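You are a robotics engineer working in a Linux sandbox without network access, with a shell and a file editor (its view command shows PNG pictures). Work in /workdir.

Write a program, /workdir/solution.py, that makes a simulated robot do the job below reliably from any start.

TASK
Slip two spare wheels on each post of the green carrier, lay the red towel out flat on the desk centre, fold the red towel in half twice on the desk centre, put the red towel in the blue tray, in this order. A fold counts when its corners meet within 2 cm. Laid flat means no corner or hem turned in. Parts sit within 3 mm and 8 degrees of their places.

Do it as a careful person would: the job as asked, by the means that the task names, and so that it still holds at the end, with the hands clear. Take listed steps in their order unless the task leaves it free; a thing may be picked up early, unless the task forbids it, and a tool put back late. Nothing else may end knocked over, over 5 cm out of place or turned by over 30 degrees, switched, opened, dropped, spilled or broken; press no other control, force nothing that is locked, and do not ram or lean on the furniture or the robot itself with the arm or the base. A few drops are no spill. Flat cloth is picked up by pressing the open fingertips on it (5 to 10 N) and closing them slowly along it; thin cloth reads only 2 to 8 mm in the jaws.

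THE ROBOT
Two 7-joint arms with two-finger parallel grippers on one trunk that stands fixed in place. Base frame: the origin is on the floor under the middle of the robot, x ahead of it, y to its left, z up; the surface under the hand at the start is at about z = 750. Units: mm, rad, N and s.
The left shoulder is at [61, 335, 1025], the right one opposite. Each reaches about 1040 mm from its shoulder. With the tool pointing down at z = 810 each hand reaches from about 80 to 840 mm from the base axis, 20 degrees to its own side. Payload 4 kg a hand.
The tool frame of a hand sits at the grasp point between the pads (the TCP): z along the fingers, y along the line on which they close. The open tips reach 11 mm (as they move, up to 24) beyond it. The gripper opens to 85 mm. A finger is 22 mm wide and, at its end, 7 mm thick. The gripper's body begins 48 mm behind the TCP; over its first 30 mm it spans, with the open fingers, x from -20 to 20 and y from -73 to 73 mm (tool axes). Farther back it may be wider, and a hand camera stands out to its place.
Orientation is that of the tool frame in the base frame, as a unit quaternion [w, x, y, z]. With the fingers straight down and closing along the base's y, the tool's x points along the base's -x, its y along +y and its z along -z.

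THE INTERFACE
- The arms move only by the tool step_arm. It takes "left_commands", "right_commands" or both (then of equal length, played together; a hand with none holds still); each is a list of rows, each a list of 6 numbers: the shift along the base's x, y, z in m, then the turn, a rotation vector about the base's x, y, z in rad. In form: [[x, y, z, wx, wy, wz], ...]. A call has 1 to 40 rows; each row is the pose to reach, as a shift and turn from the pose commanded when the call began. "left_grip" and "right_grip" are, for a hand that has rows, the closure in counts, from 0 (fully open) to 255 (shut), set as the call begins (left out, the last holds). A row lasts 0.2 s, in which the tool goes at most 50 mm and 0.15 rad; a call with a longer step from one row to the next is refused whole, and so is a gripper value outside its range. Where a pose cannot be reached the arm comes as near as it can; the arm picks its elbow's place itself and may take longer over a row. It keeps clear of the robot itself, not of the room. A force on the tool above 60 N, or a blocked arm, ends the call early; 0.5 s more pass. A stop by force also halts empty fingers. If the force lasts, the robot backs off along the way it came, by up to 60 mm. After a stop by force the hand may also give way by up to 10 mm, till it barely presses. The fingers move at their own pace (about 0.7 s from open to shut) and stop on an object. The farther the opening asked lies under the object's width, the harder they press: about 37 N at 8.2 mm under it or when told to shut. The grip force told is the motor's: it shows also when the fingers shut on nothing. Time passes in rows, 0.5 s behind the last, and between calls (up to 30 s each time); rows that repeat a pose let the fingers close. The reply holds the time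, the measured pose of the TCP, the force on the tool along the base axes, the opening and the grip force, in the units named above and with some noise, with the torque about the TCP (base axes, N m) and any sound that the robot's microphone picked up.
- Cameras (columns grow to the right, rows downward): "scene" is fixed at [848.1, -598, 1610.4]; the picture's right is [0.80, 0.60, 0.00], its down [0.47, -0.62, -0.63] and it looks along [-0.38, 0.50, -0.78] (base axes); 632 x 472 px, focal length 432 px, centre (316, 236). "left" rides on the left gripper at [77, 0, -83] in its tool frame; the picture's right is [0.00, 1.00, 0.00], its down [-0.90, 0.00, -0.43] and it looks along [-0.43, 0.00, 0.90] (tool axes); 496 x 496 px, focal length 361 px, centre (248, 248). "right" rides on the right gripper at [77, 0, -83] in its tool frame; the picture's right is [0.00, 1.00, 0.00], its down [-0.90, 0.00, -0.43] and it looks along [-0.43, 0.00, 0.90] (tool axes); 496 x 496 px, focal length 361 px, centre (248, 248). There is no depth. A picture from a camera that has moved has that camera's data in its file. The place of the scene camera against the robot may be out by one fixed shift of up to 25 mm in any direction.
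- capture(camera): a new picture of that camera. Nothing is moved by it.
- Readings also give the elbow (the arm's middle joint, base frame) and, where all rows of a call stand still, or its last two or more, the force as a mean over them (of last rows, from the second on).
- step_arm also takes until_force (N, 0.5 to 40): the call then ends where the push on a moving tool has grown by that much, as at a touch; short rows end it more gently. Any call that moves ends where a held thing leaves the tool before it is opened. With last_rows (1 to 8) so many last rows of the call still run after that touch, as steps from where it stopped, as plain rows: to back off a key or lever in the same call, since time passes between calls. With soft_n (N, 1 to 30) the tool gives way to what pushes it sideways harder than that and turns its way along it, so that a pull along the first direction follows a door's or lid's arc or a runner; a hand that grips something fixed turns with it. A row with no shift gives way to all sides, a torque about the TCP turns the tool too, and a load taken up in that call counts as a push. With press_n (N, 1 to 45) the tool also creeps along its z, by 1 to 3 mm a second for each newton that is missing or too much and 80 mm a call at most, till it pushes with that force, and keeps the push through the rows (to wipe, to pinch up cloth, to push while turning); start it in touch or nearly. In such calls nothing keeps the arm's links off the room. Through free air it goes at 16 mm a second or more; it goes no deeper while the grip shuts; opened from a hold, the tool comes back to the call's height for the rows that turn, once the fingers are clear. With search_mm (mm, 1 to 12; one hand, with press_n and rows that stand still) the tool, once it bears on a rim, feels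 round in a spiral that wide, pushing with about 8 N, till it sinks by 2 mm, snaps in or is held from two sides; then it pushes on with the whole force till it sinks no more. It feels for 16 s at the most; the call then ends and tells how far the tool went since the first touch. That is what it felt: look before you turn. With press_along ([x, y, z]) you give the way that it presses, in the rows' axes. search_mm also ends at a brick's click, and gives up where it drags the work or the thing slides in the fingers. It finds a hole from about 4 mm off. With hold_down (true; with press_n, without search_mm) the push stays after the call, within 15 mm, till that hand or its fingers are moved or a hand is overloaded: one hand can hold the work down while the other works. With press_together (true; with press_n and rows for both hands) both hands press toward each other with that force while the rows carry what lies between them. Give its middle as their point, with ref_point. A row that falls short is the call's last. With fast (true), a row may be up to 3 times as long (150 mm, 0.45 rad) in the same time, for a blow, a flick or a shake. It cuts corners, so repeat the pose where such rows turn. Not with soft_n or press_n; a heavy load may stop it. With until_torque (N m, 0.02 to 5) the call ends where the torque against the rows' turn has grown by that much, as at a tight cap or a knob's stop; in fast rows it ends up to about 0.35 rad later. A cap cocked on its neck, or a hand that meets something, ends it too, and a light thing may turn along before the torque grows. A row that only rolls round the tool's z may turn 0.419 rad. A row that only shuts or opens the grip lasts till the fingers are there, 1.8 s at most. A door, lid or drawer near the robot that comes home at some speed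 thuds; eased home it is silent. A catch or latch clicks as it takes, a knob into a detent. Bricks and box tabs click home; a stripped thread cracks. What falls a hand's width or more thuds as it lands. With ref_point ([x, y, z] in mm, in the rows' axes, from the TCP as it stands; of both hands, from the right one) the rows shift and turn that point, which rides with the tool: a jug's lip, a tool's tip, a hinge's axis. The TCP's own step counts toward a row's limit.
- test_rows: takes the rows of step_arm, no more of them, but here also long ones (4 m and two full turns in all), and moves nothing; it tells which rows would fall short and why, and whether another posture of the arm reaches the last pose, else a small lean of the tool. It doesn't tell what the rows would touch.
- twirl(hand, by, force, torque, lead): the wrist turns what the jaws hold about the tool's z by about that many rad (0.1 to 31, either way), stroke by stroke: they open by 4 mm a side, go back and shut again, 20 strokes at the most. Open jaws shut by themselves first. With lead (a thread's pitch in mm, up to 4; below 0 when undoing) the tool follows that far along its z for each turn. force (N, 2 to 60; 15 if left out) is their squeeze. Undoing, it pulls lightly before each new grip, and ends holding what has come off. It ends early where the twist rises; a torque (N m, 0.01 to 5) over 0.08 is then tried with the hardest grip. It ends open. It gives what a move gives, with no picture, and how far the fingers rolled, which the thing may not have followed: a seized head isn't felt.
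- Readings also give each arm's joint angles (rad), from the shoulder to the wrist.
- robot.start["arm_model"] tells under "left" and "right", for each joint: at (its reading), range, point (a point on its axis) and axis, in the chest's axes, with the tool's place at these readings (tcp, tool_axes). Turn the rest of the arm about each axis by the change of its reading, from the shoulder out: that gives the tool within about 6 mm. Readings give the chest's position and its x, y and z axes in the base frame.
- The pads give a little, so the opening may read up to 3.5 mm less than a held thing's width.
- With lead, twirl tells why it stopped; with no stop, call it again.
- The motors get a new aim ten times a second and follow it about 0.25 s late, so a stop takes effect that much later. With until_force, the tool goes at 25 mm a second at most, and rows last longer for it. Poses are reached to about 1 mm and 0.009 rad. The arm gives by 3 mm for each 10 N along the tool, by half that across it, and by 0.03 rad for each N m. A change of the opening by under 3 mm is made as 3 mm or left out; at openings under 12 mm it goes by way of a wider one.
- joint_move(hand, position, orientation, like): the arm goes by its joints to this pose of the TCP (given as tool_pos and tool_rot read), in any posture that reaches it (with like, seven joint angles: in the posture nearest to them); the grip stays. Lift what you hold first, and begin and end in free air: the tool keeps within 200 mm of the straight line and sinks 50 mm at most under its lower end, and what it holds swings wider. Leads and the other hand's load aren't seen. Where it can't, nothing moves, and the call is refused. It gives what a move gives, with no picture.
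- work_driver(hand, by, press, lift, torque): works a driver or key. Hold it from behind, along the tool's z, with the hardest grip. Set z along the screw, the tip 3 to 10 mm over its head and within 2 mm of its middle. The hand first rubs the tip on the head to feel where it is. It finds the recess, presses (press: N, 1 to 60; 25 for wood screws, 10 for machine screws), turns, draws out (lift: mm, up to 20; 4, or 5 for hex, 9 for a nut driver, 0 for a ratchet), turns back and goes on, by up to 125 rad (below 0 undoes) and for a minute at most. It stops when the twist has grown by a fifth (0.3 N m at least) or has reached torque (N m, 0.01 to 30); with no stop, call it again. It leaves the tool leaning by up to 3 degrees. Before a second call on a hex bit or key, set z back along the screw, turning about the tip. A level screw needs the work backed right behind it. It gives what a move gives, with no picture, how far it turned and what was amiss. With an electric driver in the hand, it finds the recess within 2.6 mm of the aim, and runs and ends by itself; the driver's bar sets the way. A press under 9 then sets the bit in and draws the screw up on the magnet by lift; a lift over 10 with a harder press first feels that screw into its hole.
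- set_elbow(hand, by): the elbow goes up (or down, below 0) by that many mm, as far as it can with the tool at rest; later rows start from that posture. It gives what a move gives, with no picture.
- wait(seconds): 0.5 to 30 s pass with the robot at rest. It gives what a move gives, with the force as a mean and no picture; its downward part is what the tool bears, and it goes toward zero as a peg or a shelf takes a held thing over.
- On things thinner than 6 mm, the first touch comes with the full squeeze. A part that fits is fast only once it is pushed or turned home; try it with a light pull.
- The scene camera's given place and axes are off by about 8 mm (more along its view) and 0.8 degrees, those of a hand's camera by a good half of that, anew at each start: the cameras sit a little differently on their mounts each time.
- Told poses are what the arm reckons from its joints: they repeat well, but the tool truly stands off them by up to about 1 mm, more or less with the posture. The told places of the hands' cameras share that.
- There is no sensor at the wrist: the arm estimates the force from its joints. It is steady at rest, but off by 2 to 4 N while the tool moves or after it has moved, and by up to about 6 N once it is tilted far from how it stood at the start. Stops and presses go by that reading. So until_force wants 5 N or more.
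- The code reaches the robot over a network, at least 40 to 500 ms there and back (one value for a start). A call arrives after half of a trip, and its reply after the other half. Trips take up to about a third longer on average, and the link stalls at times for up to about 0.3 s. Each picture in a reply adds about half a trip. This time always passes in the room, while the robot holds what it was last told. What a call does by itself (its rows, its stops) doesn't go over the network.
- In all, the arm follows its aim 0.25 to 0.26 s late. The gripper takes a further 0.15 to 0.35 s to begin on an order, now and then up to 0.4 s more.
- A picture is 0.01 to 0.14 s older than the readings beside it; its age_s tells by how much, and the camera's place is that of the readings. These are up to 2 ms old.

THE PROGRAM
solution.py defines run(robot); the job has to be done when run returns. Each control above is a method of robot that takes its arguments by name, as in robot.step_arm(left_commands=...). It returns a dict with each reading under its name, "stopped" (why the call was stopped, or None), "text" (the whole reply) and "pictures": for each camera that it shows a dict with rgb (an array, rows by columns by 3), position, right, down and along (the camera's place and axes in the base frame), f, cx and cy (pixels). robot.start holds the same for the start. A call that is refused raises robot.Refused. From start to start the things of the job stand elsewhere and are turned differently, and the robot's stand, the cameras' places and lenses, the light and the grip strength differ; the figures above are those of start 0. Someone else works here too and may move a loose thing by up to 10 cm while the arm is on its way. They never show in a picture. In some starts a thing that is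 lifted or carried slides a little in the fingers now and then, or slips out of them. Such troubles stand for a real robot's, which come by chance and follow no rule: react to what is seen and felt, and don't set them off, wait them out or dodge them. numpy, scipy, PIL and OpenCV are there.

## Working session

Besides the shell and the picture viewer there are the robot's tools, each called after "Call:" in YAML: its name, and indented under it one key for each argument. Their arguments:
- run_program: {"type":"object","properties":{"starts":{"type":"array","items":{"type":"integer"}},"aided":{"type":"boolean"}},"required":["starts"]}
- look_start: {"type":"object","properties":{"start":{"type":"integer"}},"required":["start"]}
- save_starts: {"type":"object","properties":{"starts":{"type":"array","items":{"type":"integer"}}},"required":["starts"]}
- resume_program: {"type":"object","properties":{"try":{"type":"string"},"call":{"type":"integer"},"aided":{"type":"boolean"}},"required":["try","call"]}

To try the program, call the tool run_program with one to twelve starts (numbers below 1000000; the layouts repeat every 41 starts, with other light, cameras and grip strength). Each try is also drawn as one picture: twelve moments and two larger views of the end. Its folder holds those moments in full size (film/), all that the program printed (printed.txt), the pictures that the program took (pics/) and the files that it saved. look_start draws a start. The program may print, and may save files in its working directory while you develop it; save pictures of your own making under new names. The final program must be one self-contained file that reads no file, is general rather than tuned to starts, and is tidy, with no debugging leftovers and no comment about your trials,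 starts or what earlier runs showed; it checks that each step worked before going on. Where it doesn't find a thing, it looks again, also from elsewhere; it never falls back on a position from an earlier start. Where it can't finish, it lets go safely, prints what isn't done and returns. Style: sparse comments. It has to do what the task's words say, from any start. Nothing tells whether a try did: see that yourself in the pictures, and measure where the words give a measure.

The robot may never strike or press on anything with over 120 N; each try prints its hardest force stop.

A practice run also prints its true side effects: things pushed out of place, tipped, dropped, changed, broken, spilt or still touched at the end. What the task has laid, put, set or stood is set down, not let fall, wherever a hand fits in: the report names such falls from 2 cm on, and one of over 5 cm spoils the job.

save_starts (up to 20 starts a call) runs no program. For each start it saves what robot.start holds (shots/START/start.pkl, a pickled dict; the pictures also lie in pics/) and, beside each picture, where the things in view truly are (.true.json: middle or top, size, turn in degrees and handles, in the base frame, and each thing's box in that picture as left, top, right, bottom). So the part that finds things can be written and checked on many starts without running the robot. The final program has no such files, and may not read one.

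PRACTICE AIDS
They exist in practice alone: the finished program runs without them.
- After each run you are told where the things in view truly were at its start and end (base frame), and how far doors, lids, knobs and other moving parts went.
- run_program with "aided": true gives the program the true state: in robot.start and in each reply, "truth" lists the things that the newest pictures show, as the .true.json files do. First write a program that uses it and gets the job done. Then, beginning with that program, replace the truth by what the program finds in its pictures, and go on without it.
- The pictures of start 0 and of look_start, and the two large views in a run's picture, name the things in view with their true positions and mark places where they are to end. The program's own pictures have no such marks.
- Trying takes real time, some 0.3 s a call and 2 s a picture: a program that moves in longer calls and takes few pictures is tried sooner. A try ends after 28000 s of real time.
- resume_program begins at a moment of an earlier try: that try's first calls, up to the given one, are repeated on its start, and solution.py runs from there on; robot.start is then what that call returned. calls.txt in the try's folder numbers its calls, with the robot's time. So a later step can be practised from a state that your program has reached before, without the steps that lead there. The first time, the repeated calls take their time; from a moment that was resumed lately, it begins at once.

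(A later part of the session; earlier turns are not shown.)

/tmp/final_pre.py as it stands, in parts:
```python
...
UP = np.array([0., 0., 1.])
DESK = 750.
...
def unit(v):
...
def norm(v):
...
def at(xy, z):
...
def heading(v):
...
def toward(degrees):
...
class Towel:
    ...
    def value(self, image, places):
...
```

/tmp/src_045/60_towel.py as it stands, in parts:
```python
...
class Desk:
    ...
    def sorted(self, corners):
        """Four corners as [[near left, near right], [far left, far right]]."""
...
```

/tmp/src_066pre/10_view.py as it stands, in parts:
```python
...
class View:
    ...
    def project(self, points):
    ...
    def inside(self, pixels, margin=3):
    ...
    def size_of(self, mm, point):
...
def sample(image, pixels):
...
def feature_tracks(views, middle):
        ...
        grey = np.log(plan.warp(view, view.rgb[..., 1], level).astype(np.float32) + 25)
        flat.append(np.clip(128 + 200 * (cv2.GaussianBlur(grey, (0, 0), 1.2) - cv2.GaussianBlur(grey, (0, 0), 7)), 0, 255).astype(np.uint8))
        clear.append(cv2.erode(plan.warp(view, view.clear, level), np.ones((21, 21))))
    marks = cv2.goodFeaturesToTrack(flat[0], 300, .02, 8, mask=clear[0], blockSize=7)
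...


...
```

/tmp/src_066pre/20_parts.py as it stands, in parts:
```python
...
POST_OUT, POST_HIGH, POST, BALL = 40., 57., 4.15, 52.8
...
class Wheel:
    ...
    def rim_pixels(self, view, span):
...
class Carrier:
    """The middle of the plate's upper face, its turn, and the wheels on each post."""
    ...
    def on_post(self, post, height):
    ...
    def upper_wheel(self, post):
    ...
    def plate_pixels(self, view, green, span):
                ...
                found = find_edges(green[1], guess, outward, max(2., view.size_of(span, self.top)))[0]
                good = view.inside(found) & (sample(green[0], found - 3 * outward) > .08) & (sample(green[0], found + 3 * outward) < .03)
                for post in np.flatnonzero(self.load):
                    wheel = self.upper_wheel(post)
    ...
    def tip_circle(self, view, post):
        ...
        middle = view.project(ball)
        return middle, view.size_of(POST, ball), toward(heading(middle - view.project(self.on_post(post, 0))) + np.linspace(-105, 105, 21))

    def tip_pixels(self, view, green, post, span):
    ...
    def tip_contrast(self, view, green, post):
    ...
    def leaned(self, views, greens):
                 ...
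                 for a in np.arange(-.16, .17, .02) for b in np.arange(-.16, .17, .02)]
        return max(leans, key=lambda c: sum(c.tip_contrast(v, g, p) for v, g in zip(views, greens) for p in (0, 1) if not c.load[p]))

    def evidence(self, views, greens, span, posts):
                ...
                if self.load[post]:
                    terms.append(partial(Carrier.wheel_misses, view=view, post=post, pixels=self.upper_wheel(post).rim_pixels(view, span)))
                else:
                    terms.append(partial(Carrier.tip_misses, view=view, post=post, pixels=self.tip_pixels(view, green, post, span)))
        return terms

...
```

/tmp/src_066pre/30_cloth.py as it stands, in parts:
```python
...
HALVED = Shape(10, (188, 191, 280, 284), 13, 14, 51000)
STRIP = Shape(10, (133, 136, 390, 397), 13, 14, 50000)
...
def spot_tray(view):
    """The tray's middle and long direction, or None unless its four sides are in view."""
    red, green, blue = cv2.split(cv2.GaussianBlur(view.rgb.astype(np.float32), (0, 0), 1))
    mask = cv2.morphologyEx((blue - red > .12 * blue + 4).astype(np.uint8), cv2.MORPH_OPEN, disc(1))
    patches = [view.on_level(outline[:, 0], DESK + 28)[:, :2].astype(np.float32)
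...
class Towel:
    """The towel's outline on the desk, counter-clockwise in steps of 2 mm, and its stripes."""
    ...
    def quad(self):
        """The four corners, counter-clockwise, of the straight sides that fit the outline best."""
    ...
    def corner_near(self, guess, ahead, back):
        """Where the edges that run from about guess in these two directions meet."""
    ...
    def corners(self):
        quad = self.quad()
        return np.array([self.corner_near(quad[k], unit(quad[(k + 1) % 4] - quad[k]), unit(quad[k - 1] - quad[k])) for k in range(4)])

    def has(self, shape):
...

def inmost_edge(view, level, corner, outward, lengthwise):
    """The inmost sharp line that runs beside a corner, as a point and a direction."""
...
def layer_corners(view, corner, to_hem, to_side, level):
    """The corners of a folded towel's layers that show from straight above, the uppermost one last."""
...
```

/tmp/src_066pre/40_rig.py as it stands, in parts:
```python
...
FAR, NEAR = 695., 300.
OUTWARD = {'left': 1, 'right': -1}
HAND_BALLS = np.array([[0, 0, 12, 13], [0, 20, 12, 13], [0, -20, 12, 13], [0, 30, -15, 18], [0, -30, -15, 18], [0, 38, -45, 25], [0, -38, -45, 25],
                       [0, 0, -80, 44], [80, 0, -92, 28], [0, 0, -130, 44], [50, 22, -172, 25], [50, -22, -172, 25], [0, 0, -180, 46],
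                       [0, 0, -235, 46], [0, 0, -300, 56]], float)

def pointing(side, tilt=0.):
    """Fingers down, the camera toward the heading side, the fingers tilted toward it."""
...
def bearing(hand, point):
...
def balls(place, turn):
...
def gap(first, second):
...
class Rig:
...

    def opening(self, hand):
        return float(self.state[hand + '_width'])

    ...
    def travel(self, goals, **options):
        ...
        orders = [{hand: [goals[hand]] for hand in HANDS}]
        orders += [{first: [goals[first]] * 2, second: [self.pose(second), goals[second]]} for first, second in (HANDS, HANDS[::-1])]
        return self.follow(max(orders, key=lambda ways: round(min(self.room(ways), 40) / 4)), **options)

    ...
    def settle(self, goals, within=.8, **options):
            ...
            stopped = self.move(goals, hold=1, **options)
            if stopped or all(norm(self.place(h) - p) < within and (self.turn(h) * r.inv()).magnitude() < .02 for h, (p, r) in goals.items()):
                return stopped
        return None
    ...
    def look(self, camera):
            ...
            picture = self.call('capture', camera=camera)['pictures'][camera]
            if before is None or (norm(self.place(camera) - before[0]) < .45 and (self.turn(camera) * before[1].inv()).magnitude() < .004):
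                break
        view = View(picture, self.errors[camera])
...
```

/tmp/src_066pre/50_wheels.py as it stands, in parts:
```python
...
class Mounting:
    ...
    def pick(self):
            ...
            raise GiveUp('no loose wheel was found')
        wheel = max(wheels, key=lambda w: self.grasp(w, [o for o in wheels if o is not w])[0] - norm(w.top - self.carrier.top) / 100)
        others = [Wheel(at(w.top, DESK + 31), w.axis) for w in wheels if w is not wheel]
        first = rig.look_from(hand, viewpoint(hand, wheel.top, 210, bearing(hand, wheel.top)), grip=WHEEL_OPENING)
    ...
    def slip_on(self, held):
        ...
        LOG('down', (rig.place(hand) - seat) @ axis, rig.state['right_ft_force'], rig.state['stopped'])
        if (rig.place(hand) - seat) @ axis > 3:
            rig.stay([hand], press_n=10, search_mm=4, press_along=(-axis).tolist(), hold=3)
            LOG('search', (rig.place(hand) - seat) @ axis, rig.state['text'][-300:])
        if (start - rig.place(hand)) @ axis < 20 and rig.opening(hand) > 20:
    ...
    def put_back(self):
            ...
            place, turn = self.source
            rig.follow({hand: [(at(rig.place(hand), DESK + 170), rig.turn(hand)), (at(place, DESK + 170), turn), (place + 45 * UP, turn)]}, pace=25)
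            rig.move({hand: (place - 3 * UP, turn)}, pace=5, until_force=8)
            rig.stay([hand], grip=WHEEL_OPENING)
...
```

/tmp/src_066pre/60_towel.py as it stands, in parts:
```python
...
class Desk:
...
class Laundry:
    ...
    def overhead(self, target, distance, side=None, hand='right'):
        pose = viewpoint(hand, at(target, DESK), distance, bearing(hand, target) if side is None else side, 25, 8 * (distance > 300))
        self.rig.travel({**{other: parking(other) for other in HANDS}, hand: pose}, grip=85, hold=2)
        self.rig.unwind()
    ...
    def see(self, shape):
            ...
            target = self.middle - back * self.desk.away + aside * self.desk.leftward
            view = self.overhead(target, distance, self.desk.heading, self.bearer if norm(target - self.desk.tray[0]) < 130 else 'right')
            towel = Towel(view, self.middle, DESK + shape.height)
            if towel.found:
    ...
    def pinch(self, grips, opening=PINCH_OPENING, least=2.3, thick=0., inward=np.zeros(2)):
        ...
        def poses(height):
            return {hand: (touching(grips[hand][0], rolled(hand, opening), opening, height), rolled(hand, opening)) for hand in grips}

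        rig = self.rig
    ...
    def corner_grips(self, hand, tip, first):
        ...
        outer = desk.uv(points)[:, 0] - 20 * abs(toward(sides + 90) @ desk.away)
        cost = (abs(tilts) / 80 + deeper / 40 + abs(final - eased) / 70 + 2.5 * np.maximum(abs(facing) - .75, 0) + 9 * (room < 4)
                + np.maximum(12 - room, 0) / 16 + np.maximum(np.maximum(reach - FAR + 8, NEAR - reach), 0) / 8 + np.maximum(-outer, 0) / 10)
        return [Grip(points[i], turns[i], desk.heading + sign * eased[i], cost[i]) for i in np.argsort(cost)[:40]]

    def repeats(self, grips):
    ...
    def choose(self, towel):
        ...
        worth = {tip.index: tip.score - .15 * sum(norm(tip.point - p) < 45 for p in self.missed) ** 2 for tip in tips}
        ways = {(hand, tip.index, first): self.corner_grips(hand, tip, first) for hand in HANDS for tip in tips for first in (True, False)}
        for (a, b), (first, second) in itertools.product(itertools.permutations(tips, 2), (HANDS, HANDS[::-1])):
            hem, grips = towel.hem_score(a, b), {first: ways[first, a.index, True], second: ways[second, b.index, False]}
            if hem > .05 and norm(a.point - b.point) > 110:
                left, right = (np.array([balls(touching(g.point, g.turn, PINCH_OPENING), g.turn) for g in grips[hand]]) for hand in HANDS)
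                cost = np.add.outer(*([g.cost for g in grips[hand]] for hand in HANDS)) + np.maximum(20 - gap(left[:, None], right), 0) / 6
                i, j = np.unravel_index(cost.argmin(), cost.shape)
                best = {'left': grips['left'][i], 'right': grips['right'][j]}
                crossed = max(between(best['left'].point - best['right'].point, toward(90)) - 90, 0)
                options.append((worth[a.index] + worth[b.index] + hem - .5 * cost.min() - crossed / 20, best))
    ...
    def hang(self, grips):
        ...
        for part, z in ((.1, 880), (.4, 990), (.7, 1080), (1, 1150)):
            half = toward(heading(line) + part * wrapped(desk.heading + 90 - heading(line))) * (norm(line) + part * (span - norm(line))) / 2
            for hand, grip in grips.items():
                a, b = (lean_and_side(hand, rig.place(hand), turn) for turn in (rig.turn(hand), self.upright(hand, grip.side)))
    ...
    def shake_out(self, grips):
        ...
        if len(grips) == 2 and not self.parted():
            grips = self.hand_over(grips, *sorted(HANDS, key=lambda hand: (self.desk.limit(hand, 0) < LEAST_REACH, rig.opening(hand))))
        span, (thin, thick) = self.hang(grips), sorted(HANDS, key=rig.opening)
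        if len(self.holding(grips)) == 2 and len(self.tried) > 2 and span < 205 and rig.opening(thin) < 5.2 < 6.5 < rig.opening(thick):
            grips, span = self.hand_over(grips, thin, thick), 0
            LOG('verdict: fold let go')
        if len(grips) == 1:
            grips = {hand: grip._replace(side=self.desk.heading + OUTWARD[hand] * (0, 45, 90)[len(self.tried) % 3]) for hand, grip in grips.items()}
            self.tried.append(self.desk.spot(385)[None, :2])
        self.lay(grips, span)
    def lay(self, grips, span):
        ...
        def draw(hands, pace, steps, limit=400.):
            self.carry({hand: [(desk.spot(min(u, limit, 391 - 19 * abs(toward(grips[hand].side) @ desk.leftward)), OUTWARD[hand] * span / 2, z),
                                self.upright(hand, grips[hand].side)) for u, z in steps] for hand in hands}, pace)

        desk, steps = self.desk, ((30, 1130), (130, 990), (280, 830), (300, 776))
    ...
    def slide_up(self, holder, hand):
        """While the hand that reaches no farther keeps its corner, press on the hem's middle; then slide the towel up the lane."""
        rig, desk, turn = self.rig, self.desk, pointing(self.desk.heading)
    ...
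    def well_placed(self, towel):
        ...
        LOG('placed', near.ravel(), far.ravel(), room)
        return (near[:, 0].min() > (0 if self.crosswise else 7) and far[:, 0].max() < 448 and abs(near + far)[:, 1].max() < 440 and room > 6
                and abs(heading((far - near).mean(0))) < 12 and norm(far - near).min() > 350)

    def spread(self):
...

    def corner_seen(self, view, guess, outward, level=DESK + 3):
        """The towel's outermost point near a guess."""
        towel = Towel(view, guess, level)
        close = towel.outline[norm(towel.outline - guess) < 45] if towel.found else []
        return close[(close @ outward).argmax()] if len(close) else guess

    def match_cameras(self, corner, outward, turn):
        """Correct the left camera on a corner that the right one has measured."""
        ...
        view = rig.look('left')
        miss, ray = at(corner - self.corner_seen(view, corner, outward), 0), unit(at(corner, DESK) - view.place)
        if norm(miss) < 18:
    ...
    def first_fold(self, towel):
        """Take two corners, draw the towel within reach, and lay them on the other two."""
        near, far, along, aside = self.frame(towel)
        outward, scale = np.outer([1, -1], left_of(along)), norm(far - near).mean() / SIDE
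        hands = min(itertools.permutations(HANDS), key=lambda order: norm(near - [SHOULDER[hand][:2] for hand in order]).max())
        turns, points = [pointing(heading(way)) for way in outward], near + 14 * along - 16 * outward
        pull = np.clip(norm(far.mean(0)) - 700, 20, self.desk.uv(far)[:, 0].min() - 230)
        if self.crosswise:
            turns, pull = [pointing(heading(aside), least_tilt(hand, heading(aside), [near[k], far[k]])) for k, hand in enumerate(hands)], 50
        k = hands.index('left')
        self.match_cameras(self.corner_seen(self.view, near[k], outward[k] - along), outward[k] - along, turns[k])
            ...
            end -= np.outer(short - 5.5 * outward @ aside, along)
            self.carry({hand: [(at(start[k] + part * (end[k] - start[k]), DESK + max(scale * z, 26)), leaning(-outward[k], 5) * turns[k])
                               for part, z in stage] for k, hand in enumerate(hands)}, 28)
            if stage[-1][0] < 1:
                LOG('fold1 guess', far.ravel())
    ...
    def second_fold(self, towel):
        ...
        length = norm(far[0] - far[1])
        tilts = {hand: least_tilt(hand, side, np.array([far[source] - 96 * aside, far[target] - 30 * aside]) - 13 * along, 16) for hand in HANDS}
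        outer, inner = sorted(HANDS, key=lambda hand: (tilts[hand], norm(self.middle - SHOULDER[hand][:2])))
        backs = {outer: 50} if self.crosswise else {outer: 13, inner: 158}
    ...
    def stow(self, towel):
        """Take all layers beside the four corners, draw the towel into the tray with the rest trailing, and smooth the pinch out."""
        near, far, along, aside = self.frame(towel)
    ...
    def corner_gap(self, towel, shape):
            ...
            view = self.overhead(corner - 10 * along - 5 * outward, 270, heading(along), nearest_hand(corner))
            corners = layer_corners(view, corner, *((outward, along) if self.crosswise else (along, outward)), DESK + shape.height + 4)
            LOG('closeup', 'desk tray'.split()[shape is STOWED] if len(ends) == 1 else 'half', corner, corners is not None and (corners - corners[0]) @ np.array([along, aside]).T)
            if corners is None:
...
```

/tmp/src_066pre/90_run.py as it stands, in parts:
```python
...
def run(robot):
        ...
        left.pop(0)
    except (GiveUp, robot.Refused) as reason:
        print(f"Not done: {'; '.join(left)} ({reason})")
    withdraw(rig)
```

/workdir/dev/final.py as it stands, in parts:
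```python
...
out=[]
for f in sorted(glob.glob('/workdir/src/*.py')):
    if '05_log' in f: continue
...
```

```bash
cd /workdir; cat > /tmp/tidy.py <<'EOF'
def rep(f,*pairs):
    p='/workdir/src/'+f; s=open(p).read()
    for a,b in pairs:
        assert s.count(a)==1,(f,a,s.count(a))
        s=s.replace(a,b)
    open(p,'w').write(s)
rep('10_view.py',
("""        flat.append(np.clip(128 + 200 * (cv2.GaussianBlur(grey, (0, 0), 1.2) - cv2.GaussianBlur(grey, (0, 0), 7)), 0, 255).astype(np.uint8))
""","""        detail = cv2.GaussianBlur(grey, (0, 0), 1.2) - cv2.GaussianBlur(grey, (0, 0), 7)
        flat.append(np.clip(128 + 200 * detail, 0, 255).astype(np.uint8))
"""))
rep('20_parts.py',
("""                good = view.inside(found) & (sample(green[0], found - 3 * outward) > .08) & (sample(green[0], found + 3 * outward) < .03)
""","""                within, beyond = (sample(green[0], found + step * outward) for step in (-3, 3))
                good = view.inside(found) & (within > .08) & (beyond < .03)
"""),
("""        return middle, view.size_of(POST, ball), toward(heading(middle - view.project(self.on_post(post, 0))) + np.linspace(-105, 105, 21))
""","""        upward = heading(middle - view.project(self.on_post(post, 0)))
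        return middle, view.size_of(POST, ball), toward(upward + np.linspace(-105, 105, 21))
"""),
("""        return max(leans, key=lambda c: sum(c.tip_contrast(v, g, p) for v, g in zip(views, greens) for p in (0, 1) if not c.load[p]))
""","""        bare = [post for post in (0, 1) if not self.load[post]]
        return max(leans, key=lambda c: sum(c.tip_contrast(v, g, post) for v, g in zip(views, greens) for post in bare))
"""),
("""                    terms.append(partial(Carrier.wheel_misses, view=view, post=post, pixels=self.upper_wheel(post).rim_pixels(view, span)))
""","""                    misses, pixels = Carrier.wheel_misses, self.upper_wheel(post).rim_pixels(view, span)
"""),
("""                    terms.append(partial(Carrier.tip_misses, view=view, post=post, pixels=self.tip_pixels(view, green, post, span)))
""","""                    misses, pixels = Carrier.tip_misses, self.tip_pixels(view, green, post, span)
                terms.append(partial(misses, view=view, post=post, pixels=pixels))
"""))
rep('30_cloth.py',
("""        return np.array([self.corner_near(quad[k], unit(quad[(k + 1) % 4] - quad[k]), unit(quad[k - 1] - quad[k])) for k in range(4)])
""","""        sides = unit(np.roll(quad, -1, 0) - quad)
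        return np.array([self.corner_near(quad[k], sides[k], -sides[k - 1]) for k in range(4)])
"""),
("""    red, green, blue = cv2.split(cv2.GaussianBlur(view.rgb.astype(np.float32), (0, 0), 1))
""","""    red, _, blue = cv2.split(cv2.GaussianBlur(view.rgb.astype(np.float32), (0, 0), 1))
"""),
("""def inmost_edge(view, level""","""def outermost(view, guess, outward, level=DESK + 3):
    \"\"\"The towel's outermost point near a guess.\"\"\"
    towel = Towel(view, guess, level)
    close = towel.outline[norm(towel.outline - guess) < 45] if towel.found else []
    return close[(close @ outward).argmax()] if len(close) else guess


def inmost_edge(view, level"""))
rep('40_rig.py',
("""[0, -30, -15, 18], [0, 38, -45, 25], [0, -38, -45, 25],
                       [0, 0, -80, 44], [80, 0, -92, 28], [0, 0, -130, 44], [50, 22, -172, 25], [50, -22, -172, 25], [0, 0, -180, 46],
                       [0, 0, -235, 46], [0, 0, -300, 56]], float)""",
"""[0, -30, -15, 18],
                       [0, 38, -45, 25], [0, -38, -45, 25], [0, 0, -80, 44], [80, 0, -92, 28], [0, 0, -130, 44],
                       [50, 22, -172, 25], [50, -22, -172, 25], [0, 0, -180, 46], [0, 0, -235, 46], [0, 0, -300, 56]], float)"""),
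("""        orders += [{first: [goals[first]] * 2, second: [self.pose(second), goals[second]]} for first, second in (HANDS, HANDS[::-1])]
""","""        for first, second in HANDS, HANDS[::-1]:
            orders.append({first: [goals[first]] * 2, second: [self.pose(second), goals[second]]})
"""),
("""            if stopped or all(norm(self.place(h) - p) < within and (self.turn(h) * r.inv()).magnitude() < .02 for h, (p, r) in goals.items()):
""","""            if stopped or all(self.is_at(hand, *pose, within, .02) for hand, pose in goals.items()):
"""),
("""            if before is None or (norm(self.place(camera) - before[0]) < .45 and (self.turn(camera) * before[1].inv()).magnitude() < .004):
""","""            if before is None or self.is_at(camera, *before, .45, .004):
"""),
("""    def opening(self, hand):
""","""    def is_at(self, hand, place, turn, mm, rad):
        return norm(self.place(hand) - place) < mm and (self.turn(hand) * turn.inv()).magnitude() < rad

    def opening(self, hand):
"""))
rep('50_wheels.py',
("""        wheel = max(wheels, key=lambda w: self.grasp(w, [o for o in wheels if o is not w])[0] - norm(w.top - self.carrier.top) / 100)
""","""        wheel = max(wheels, key=lambda w: self.grasp(w, [other for other in wheels if other is not w])[0]
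                    - norm(w.top - self.carrier.top) / 100)
"""),
("""        if (rig.place(hand) - seat) @ axis > 3:
            rig.move({hand: (rig.place(hand) - ((rig.place(hand) - seat) @ axis + 3) * axis, turn)}, pace=5, until_force=14, soft_n=5)
""","""        short = (rig.place(hand) - seat) @ axis
        if short > 3:
            rig.move({hand: (rig.place(hand) - (short + 3) * axis, turn)}, pace=5, until_force=14, soft_n=5)
"""),
("""            rig.follow({hand: [(at(rig.place(hand), DESK + 170), rig.turn(hand)), (at(place, DESK + 170), turn), (place + 45 * UP, turn)]}, pace=25)
""","""            way = [(at(rig.place(hand), DESK + 170), rig.turn(hand)), (at(place, DESK + 170), turn), (place + 45 * UP, turn)]
            rig.follow({hand: way}, pace=25)
"""))
rep('60_towel.py',
("""        pose = viewpoint(hand, at(target, DESK), distance, bearing(hand, target) if side is None else side, 25, 8 * (distance > 300))
""","""        side = bearing(hand, target) if side is None else side
        pose = viewpoint(hand, at(target, DESK), distance, side, 25, 8 * (distance > 300))
"""),
("""            view = self.overhead(target, distance, self.desk.heading, self.bearer if norm(target - self.desk.tray[0]) < 130 else 'right')
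""","""            hand = self.bearer if norm(target - self.desk.tray[0]) < 130 else 'right'
            view = self.overhead(target, distance, self.desk.heading, hand)
"""),
("""            return {hand: (touching(grips[hand][0], rolled(hand, opening), opening, height), rolled(hand, opening)) for hand in grips}
""","""            turns = {hand: rolled(hand, opening) for hand in grips}
            return {hand: (touching(grips[hand][0], turn, opening, height), turn) for hand, turn in turns.items()}
"""),
("""        cost = (abs(tilts) / 80 + deeper / 40 + abs(final - eased) / 70 + 2.5 * np.maximum(abs(facing) - .75, 0) + 9 * (room < 4)
                + np.maximum(12 - room, 0) / 16 + np.maximum(np.maximum(reach - FAR + 8, NEAR - reach), 0) / 8 + np.maximum(-outer, 0) / 10)
""","""        cost = (abs(tilts) / 80 + deeper / 40 + abs(final - eased) / 70 + 2.5 * np.maximum(abs(facing) - .75, 0)
                + 9 * (room < 4) + np.maximum(12 - room, 0) / 16
                + np.maximum(np.maximum(reach - FAR + 8, NEAR - reach), 0) / 8 + np.maximum(-outer, 0) / 10)
"""),
("""        ways = {(hand, tip.index, first): self.corner_grips(hand, tip, first) for hand in HANDS for tip in tips for first in (True, False)}
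""","""        ways = {(hand, tip.index, first): self.corner_grips(hand, tip, first)
                for hand in HANDS for tip in tips for first in (True, False)}
"""),
("""                left, right = (np.array([balls(touching(g.point, g.turn, PINCH_OPENING), g.turn) for g in grips[hand]]) for hand in HANDS)
                cost = np.add.outer(*([g.cost for g in grips[hand]] for hand in HANDS)) + np.maximum(20 - gap(left[:, None], right), 0) / 6
""","""                left, right = (np.array([balls(touching(g.point, g.turn, PINCH_OPENING), g.turn) for g in grips[hand]])
                               for hand in HANDS)
                cost = np.add.outer(*([g.cost for g in grips[hand]] for hand in HANDS))
                cost += np.maximum(20 - gap(left[:, None], right), 0) / 6
"""),
("""            half = toward(heading(line) + part * wrapped(desk.heading + 90 - heading(line))) * (norm(line) + part * (span - norm(line))) / 2
""","""            across = toward(heading(line) + part * wrapped(desk.heading + 90 - heading(line)))
            half = across * (norm(line) + part * (span - norm(line))) / 2
"""),
("""            grips = self.hand_over(grips, *sorted(HANDS, key=lambda hand: (self.desk.limit(hand, 0) < LEAST_REACH, rig.opening(hand))))
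""","""            order = sorted(HANDS, key=lambda hand: (self.desk.limit(hand, 0) < LEAST_REACH, rig.opening(hand)))
            grips = self.hand_over(grips, *order)
"""),
("""        if len(self.holding(grips)) == 2 and len(self.tried) > 2 and span < 205 and rig.opening(thin) < 5.2 < 6.5 < rig.opening(thick):
""","""        uneven = len(self.holding(grips)) == 2 and rig.opening(thin) < 5.2 and rig.opening(thick) > 6.5
        if uneven and len(self.tried) > 2 and span < 205:
"""),
("""            grips = {hand: grip._replace(side=self.desk.heading + OUTWARD[hand] * (0, 45, 90)[len(self.tried) % 3]) for hand, grip in grips.items()}
""","""            twist = (0, 45, 90)[len(self.tried) % 3]
            grips = {hand: grip._replace(side=self.desk.heading + OUTWARD[hand] * twist) for hand, grip in grips.items()}
"""),
("""            self.carry({hand: [(desk.spot(min(u, limit, 391 - 19 * abs(toward(grips[hand].side) @ desk.leftward)), OUTWARD[hand] * span / 2, z),
                                self.upright(hand, grips[hand].side)) for u, z in steps] for hand in hands}, pace)
""","""            ends = {hand: min(limit, 391 - 19 * abs(toward(grips[hand].side) @ desk.leftward)) for hand in hands}
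            self.carry({hand: [(desk.spot(min(u, end), OUTWARD[hand] * span / 2, z), self.upright(hand, grips[hand].side))
                               for u, z in steps] for hand, end in ends.items()}, pace)
"""),
("While the hand that reaches no farther keeps its corner, press on the hem's middle; then slide the towel up the lane.",
 "Press on the hem's middle while the hand at its limit keeps its corner, then slide the towel up the lane."),
("""        return (near[:, 0].min() > (0 if self.crosswise else 7) and far[:, 0].max() < 448 and abs(near + far)[:, 1].max() < 440 and room > 6
                and abs(heading((far - near).mean(0))) < 12 and norm(far - near).min() > 350)
""","""        return (near[:, 0].min() > (0 if self.crosswise else 7) and far[:, 0].max() < 448 and abs(near + far)[:, 1].max() < 440
                and room > 6 and abs(heading((far - near).mean(0))) < 12 and norm(far - near).min() > 350)
"""),
("""            turns, pull = [pointing(heading(aside), least_tilt(hand, heading(aside), [near[k], far[k]])) for k, hand in enumerate(hands)], 50
""","""            side, pull = heading(aside), 50
            turns = [pointing(side, least_tilt(hand, side, [near[k], far[k]])) for k, hand in enumerate(hands)]
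"""),
("""            self.carry({hand: [(at(start[k] + part * (end[k] - start[k]), DESK + max(scale * z, 26)), leaning(-outward[k], 5) * turns[k])
                               for part, z in stage] for k, hand in enumerate(hands)}, 28)
""","""            self.carry({hand: [(at(start[k] + part * (end[k] - start[k]), DESK + max(scale * z, 26)),
                                leaning(-outward[k], 5) * turns[k]) for part, z in stage] for k, hand in enumerate(hands)}, 28)
"""),
("""        tilts = {hand: least_tilt(hand, side, np.array([far[source] - 96 * aside, far[target] - 30 * aside]) - 13 * along, 16) for hand in HANDS}
""","""        farthest = np.array([far[source] - 96 * aside, far[target] - 30 * aside]) - 13 * along
        tilts = {hand: least_tilt(hand, side, farthest, 16) for hand in HANDS}
"""),
("Take all layers beside the four corners, draw the towel into the tray with the rest trailing, and smooth the pinch out.",
 "Take all layers beside the four corners, draw the towel into the tray, and smooth the pinch out."),
("""        near, far, along, aside = self.frame(towel)
        ends = [(far[k], sign * aside) for k, sign in zip(np.argsort(-far @ aside), (1, -1))][:2 if shape in (HALVED, STRIP) else 1]
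        gaps = []
        for corner, outward in ends:
""","""        _, far, along, aside = self.frame(towel)
        ends, gaps = [(far[k], sign * aside) for k, sign in zip(np.argsort(-far @ aside), (1, -1))], []
        for corner, outward in ends[:2 if shape in (HALVED, STRIP) else 1]:
"""),
("""            corners = layer_corners(view, corner, *((outward, along) if self.crosswise else (along, outward)), DESK + shape.height + 4)
""","""            to_hem, to_side = (outward, along) if self.crosswise else (along, outward)
            corners = layer_corners(view, corner, to_hem, to_side, DESK + shape.height + 4)
"""),
("""    def corner_seen(self, view, guess, outward, level=DESK + 3):
        \"\"\"The towel's outermost point near a guess.\"\"\"
        towel = Towel(view, guess, level)
        close = towel.outline[norm(towel.outline - guess) < 45] if towel.found else []
        return close[(close @ outward).argmax()] if len(close) else guess

""",""))
p='/workdir/src/60_towel.py'; s=open(p).read().replace('self.corner_seen(','outermost('); open(p,'w').write(s)
EOF
python /tmp/tidy.py && python dev/final.py && diff /tmp/final_pre.py /tmp/final.py | grep -c '^[<>]'; grep -nE '.{131,}' /tmp/final.py; python -m pyflakes /tmp/final.py 2>&1 | head; grep -n "leans" /tmp/final.py; sed -n '/def leaned/,/def evidence/p' /tmp/final.py; grep -n -B2 -A3 "# ------" /tmp/final.py | head -80
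```

```text
1556 lines; longest 131
138
python3.13: No module named pyflakes
354:        leans = [Carrier(self.top, Rot.from_rotvec([a, b, 0]) * swing(self.axis, UP) * self.turn, self.load)
357:        return max(leans, key=lambda c: sum(c.tip_contrast(v, g, post) for v, g in zip(views, greens) for post in bare))
671:    leans = np.array(sorted(range(-30, 73, 2), key=abs))
672:    turns = Rot.from_rotvec(np.radians(leans)[:, None] * at(toward(bearing(hand, tips) - 90), 0)) * turn
    def leaned(self, views, greens):
        """This carrier with the lean that puts the tips of its bare posts where the views show them."""
        leans = [Carrier(self.top, Rot.from_rotvec([a, b, 0]) * swing(self.axis, UP) * self.turn, self.load)
                 for a in np.arange(-.16, .17, .02) for b in np.arange(-.16, .17, .02)]
        bare = [post for post in (0, 1) if not self.load[post]]
        return max(leans, key=lambda c: sum(c.tip_contrast(v, g, post) for v, g in zip(views, greens) for post in bare))

    def evidence(self, views, greens, span, posts):
64-
65-
66:# ---------------------------------------------------------------- cameras
67-
68-class View:
69-    """A picture with its camera's place, corrected by the mount's error (shift in mm, turn in rad)."""
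--
191-
192-
193:# ---------------------------------------------------------------- wheels and carrier
194-
195-RIM, TYRE, WHEEL_HIGH = 15.9, 25., 24.
196-PLATE = np.array([143.5, 59.5, 4.5])
--
420-
421-
422:# ---------------------------------------------------------------- desk, tray and towel in pictures
423-
424-HEM, SIDE = 280., 390.
425-TRAY = np.array([260., 200.])
--
631-    return np.array([*outer, top])
632-
633:# ---------------------------------------------------------------- arms
634-
635-FAR, NEAR = 695., 300.
636-OUTWARD = {'left': 1, 'right': -1}
--
837-
838-
839:# ---------------------------------------------------------------- wheels onto the posts
840-
841-WHEEL_OPENING = 64.
842-HAND_BOXES = np.array([[[-11, 30, -22], [11, 41, 19]], [[-20, 30, -48], [20, 68, -22]], [[-38, 0, -120], [100, 73, -48]]])
--
1044-
1045-
1046:# ---------------------------------------------------------------- handling the towel
1047-
1048-PINCH_OPENING = 36.
1049-LEAST_REACH, LEAST_SPAN = 330., 185.
--
1531-
1532-
1533:# ---------------------------------------------------------------- the job
1534-
1535-def withdraw(rig):
1536-    """Set down any cloth that is still held, open the hands and take them clear."""
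```

```bash
cd /workdir; python - <<'EOF'
p='/workdir/src/90_run.py'; s=open(p).read()
a="""    except (GiveUp, robot.Refused) as reason:
        print(f"Not done: {'; '.join(left)} ({reason})")
    withdraw(rig)"""
b="""    except (GiveUp, robot.Refused, ValueError, cv2.error) as reason:
        print(f"Not done: {'; '.join(left)} ({reason})")
    finally:
        withdraw(rig)"""
assert a in s
open(p,'w').write(s.replace(a,b))
p='/workdir/src/40_rig.py'; s=open(p).read()
print(repr(s[:90]))
open(p,'w').write('\n'+s)
EOF
cp src/90_run.py dev/r_full.py; python dev/final.py; grep -n -B3 "# -.* arms" /tmp/final.py
python - <<'EOF'
import symtable,builtins,importlib.util,ast
src=open('/tmp/final.py').read()
spec=importlib.util.spec_from_file_location('f','/tmp/final.py'); m=importlib.util.module_from_spec(spec); spec.loader.exec_module(m)
def walk(t):
    for s in t.get_symbols():
        if s.is_global() and s.is_referenced() and not hasattr(m,s.get_name()) and not hasattr(builtins,s.get_name()): print('undefined',t.get_name(),s.get_name())
    for c in t.get_children(): walk(c)
walk(symtable.symtable(src,'f','exec'))
tree=ast.parse(src)
for c in [n for n in tree.body if isinstance(n,ast.ClassDef)]:
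    defined={n.name for n in c.body if isinstance(n,ast.FunctionDef)}|{t.id for n in c.body if isinstance(n,ast.Assign) for t in n.targets}
    used=set()
    for n in ast.walk(c):
        if isinstance(n,ast.Attribute) and isinstance(n.value,ast.Name) and n.value.id=='self':
            (defined if isinstance(n.ctx,ast.Store) else used).add(n.attr)
    print(c.name,used-defined)
EOF
diff /tmp/final_pre.py /tmp/final.py | grep '^>' | head -120; ls shots | head -5; cat dev/t_choose.py | head -40; cat dev/t_car.py | head -40
```

```text
'# ---------------------------------------------------------------- arms\n\nFAR, NEAR = 695.,'
1558 lines; longest 131
631-    return np.array([*outer, top])
632-
633-
634:# ---------------------------------------------------------------- arms
GiveUp set()
View set()
Plan set()
Wheel set()
Carrier set()
Towel set()
Rig set()
Mounting set()
Desk set()
Laundry set()
>         detail = cv2.GaussianBlur(grey, (0, 0), 1.2) - cv2.GaussianBlur(grey, (0, 0), 7)
>         flat.append(np.clip(128 + 200 * detail, 0, 255).astype(np.uint8))
>                 within, beyond = (sample(green[0], found + step * outward) for step in (-3, 3))
>                 good = view.inside(found) & (within > .08) & (beyond < .03)
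>         upward = heading(middle - view.project(self.on_post(post, 0)))
>         return middle, view.size_of(POST, ball), toward(upward + np.linspace(-105, 105, 21))
>         bare = [post for post in (0, 1) if not self.load[post]]
>         return max(leans, key=lambda c: sum(c.tip_contrast(v, g, post) for v, g in zip(views, greens) for post in bare))
>                     misses, pixels = Carrier.wheel_misses, self.upper_wheel(post).rim_pixels(view, span)
>                     misses, pixels = Carrier.tip_misses, self.tip_pixels(view, green, post, span)
>                 terms.append(partial(misses, view=view, post=post, pixels=pixels))
>     red, _, blue = cv2.split(cv2.GaussianBlur(view.rgb.astype(np.float32), (0, 0), 1))
>         sides = unit(np.roll(quad, -1, 0) - quad)
>         return np.array([self.corner_near(quad[k], sides[k], -sides[k - 1]) for k in range(4)])
> def outermost(view, guess, outward, level=DESK + 3):
>     """The towel's outermost point near a guess."""
>     towel = Towel(view, guess, level)
>     close = towel.outline[norm(towel.outline - guess) < 45] if towel.found else []
>     return close[(close @ outward).argmax()] if len(close) else guess
> 
> 
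> 
> HAND_BALLS = np.array([[0, 0, 12, 13], [0, 20, 12, 13], [0, -20, 12, 13], [0, 30, -15, 18], [0, -30, -15, 18],
>                        [0, 38, -45, 25], [0, -38, -45, 25], [0, 0, -80, 44], [80, 0, -92, 28], [0, 0, -130, 44],
>                        [50, 22, -172, 25], [50, -22, -172, 25], [0, 0, -180, 46], [0, 0, -235, 46], [0, 0, -300, 56]], float)
>     def is_at(self, hand, place, turn, mm, rad):
>         return norm(self.place(hand) - place) < mm and (self.turn(hand) * turn.inv()).magnitude() < rad
> 
>         for first, second in HANDS, HANDS[::-1]:
>             orders.append({first: [goals[first]] * 2, second: [self.pose(second), goals[second]]})
>             if stopped or all(self.is_at(hand, *pose, within, .02) for hand, pose in goals.items()):
>             if before is None or self.is_at(camera, *before, .45, .004):
>         wheel = max(wheels, key=lambda w: self.grasp(w, [other for other in wheels if other is not w])[0]
>                     - norm(w.top - self.carrier.top) / 100)
>         short = (rig.place(hand) - seat) @ axis
>         if short > 3:
>             rig.move({hand: (rig.place(hand) - (short + 3) * axis, turn)}, pace=5, until_force=14, soft_n=5)
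>             way = [(at(rig.place(hand), DESK + 170), rig.turn(hand)), (at(place, DESK + 170), turn), (place + 45 * UP, turn)]
>             rig.follow({hand: way}, pace=25)
>         side = bearing(hand, target) if side is None else side
>         pose = viewpoint(hand, at(target, DESK), distance, side, 25, 8 * (distance > 300))
>             hand = self.bearer if norm(target - self.desk.tray[0]) < 130 else 'right'
>             view = self.overhead(target, distance, self.desk.heading, hand)
>             turns = {hand: rolled(hand, opening) for hand in grips}
>             return {hand: (touching(grips[hand][0], turn, opening, height), turn) for hand, turn in turns.items()}
>         cost = (abs(tilts) / 80 + deeper / 40 + abs(final - eased) / 70 + 2.5 * np.maximum(abs(facing) - .75, 0)
>                 + 9 * (room < 4) + np.maximum(12 - room, 0) / 16
>                 + np.maximum(np.maximum(reach - FAR + 8, NEAR - reach), 0) / 8 + np.maximum(-outer, 0) / 10)
>         ways = {(hand, tip.index, first): self.corner_grips(hand, tip, first)
>                 for hand in HANDS for tip in tips for first in (True, False)}
>                 left, right = (np.array([balls(touching(g.point, g.turn, PINCH_OPENING), g.turn) for g in grips[hand]])
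>                                for hand in HANDS)
>                 cost = np.add.outer(*([g.cost for g in grips[hand]] for hand in HANDS))
>                 cost += np.maximum(20 - gap(left[:, None], right), 0) / 6
>             across = toward(heading(line) + part * wrapped(desk.heading + 90 - heading(line)))
>             half = across * (norm(line) + part * (span - norm(line))) / 2
>             order = sorted(HANDS, key=lambda hand: (self.desk.limit(hand, 0) < LEAST_REACH, rig.opening(hand)))
>             grips = self.hand_over(grips, *order)
>         uneven = len(self.holding(grips)) == 2 and rig.opening(thin) < 5.2 and rig.opening(thick) > 6.5
>         if uneven and len(self.tried) > 2 and span < 205:
>             twist = (0, 45, 90)[len(self.tried) % 3]
>             grips = {hand: grip._replace(side=self.desk.heading + OUTWARD[hand] * twist) for hand, grip in grips.items()}
>             ends = {hand: min(limit, 391 - 19 * abs(toward(grips[hand].side) @ desk.leftward)) for hand in hands}
>             self.carry({hand: [(desk.spot(min(u, end), OUTWARD[hand] * span / 2, z), self.upright(hand, grips[hand].side))
>                                for u, z in steps] for hand, end in ends.items()}, pace)
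>         """Press on the hem's middle while the hand at its limit keeps its corner, then slide the towel up the lane."""
>         return (near[:, 0].min() > (0 if self.crosswise else 7) and far[:, 0].max() < 448 and abs(near + far)[:, 1].max() < 440
>                 and room > 6 and abs(heading((far - near).mean(0))) < 12 and norm(far - near).min() > 350)
>         miss, ray = at(corner - outermost(view, corner, outward), 0), unit(at(corner, DESK) - view.place)
>             side, pull = heading(aside), 50
>             turns = [pointing(side, least_tilt(hand, side, [near[k], far[k]])) for k, hand in enumerate(hands)]
>         self.match_cameras(outermost(self.view, near[k], outward[k] - along), outward[k] - along, turns[k])
>             self.carry({hand: [(at(start[k] + part * (end[k] - start[k]), DESK + max(scale * z, 26)),
>                                 leaning(-outward[k], 5) * turns[k]) for part, z in stage] for k, hand in enumerate(hands)}, 28)
>                 far = np.array([outermost(self.rig.look(hand), far[k], along + outward[k]) for k, hand in enumerate(hands)])
>         farthest = np.array([far[source] - 96 * aside, far[target] - 30 * aside]) - 13 * along
>         tilts = {hand: least_tilt(hand, side, farthest, 16) for hand in HANDS}
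>             corner = outermost(self.rig.look(outer), corner, along + aside, DESK + 11)
>         """Take all layers beside the four corners, draw the towel into the tray, and smooth the pinch out."""
>         _, far, along, aside = self.frame(towel)
>         ends, gaps = [(far[k], sign * aside) for k, sign in zip(np.argsort(-far @ aside), (1, -1))], []
>         for corner, outward in ends[:2 if shape in (HALVED, STRIP) else 1]:
>             to_hem, to_side = (outward, along) if self.crosswise else (along, outward)
>             corners = layer_corners(view, corner, to_hem, to_side, DESK + shape.height + 4)
>     except (GiveUp, robot.Refused, ValueError, cv2.error) as reason:
>     finally:
>         withdraw(rig)
0
1
10
11
12
from load import *
import types
os.chdir('/tmp')
ims=[]
for s in (1,5,11,13,14,23):
    os.chdir('/workdir'); T=things(s); os.chdir('/tmp'); g=lambda n:[t for t in T if t['name']==n][0]
    e=np.load(f'/workdir/dev/mount{s}.npy')
    v=hview(pics(f'023_start{s}','right')[9],e)
    m=np.array(g('red towel')['centre'][:2]); t=Towel(v,m)
    O=np.array(g('desk centre')['top'][:2]); away=toward(-45. if s==5 else 0.)
    c=g('green wheel carrier'); car=Carrier(at(c['centre'][:2],762),Rot.from_euler('z',c['yaw'],degrees=True))
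    tr=g('pit tray'); d=Desk(O-205*away,away,car,t.middle); d.put_tray(np.array(tr["top"][:2]),toward(tr["yaw"]+90))
    print(s,d.uv(O))
    l=Laundry(None,car); l.desk=d; t0=time.time(); G=l.choose(t); print(time.time()-t0,{h:(g.point,g.turn.as_euler('ZYX',degrees=True),g.side,g.cost) for h,g in G.items()})
    ex=[]
    for h,g_ in G.items():
        p=at(g_.point,0); y=g_.turn.apply([0,18,0]); col=(255,255,0) if h=='left' else (0,0,0)
        ex+=[(p-y,p+y,col),(p,p+g_.turn.apply([40,0,0]),col)]
    ims.append(drawtowel(v,t,g('red towel')['own_corners'],200,ex))
tile(ims,3,sc=1.)
from load import *
G=Wheel.refined.__globals__
ims=[]
for s in (1,5,11,13,14,23):
    F=pics(f'023_start{s}','right')[1:9]; e=np.load(f'/workdir/dev/mount{s}.npy')
    V=[View(pic(f),e) for f in F]
    T=things(s); TC=[t for t in T if t['name']=='green wheel carrier'][0]
    c0=spot_carrier(V[0]); t=time.time(); c=c0.refined(V); t=time.time()-t
    if c is None: print(s,'none'); continue
    keep={k:np.copy(G[k]) for k in ('PLATE','POST_OUT','BALL','POST')}
    def res(x):
        G['PLATE']=keep['PLATE']+x[6:9]; G['POST_OUT']=keep['POST_OUT']+x[9]; G['BALL']=keep['BALL']+x[10]; G['POST']=keep['POST']+x[11]
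        return np.concatenate([t(c.moved(x[:6])) for t in c.terms])
    r=least_squares(res,np.zeros(12),loss='soft_l1',f_scale=.3); res(r.x); print(s,'%.1fs'%t,'geom',[G[k].round(2) for k in keep],np.median(abs(r.fun)).round(2),c.moved(r.x[:6]).top[2].round(1)); G.update(keep)
    print('  carrier',c.top+c.axis*27-TC['centre'],round(heading(c.along)%180,1),TC['yaw']%180,round(between(c.axis,UP),1),TC['tilt'])
    for sel in ([5],[5,0],[5,6],[5,7],[1,2]):
        d=c0.refined([V[i] for i in sel]); print('     ',sel,None if d is None else (d.on_post(0,60)-c.on_post(0,60),d.on_post(1,60)-c.on_post(1,60),round(between(d.axis,c.axis),1)))
    for v in (V[3],V[5],V[6],V[7]):
        p=v.project(c.top+c.axis*20); K=3; o=p-110
        im=cv2.warpAffine(v.rgb,np.array([[K,0,-K*o[0]],[0,K,-K*o[1]]]),(660,660),flags=cv2.INTER_CUBIC)
        for P in list(c.corners())+[c.on_post(i,h) for i in (0,1) for h in (0,60)]:
            cv2.circle(im,tuple(np.round((v.project(P)-o)*K).astype(int)),2,(255,0,0),-1)
        ims.append(im)
tile(ims[:8],4,sc=.75)
```

```bash
cd /workdir; cp /tmp/final.py solution.py; cp /tmp/final.py /tmp/final_066.py; rm -rf /tmp/src_066; cp -r src /tmp/src_066; grep -nE "truth|open\(|LOG" solution.py
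```

```text
(no output)
```

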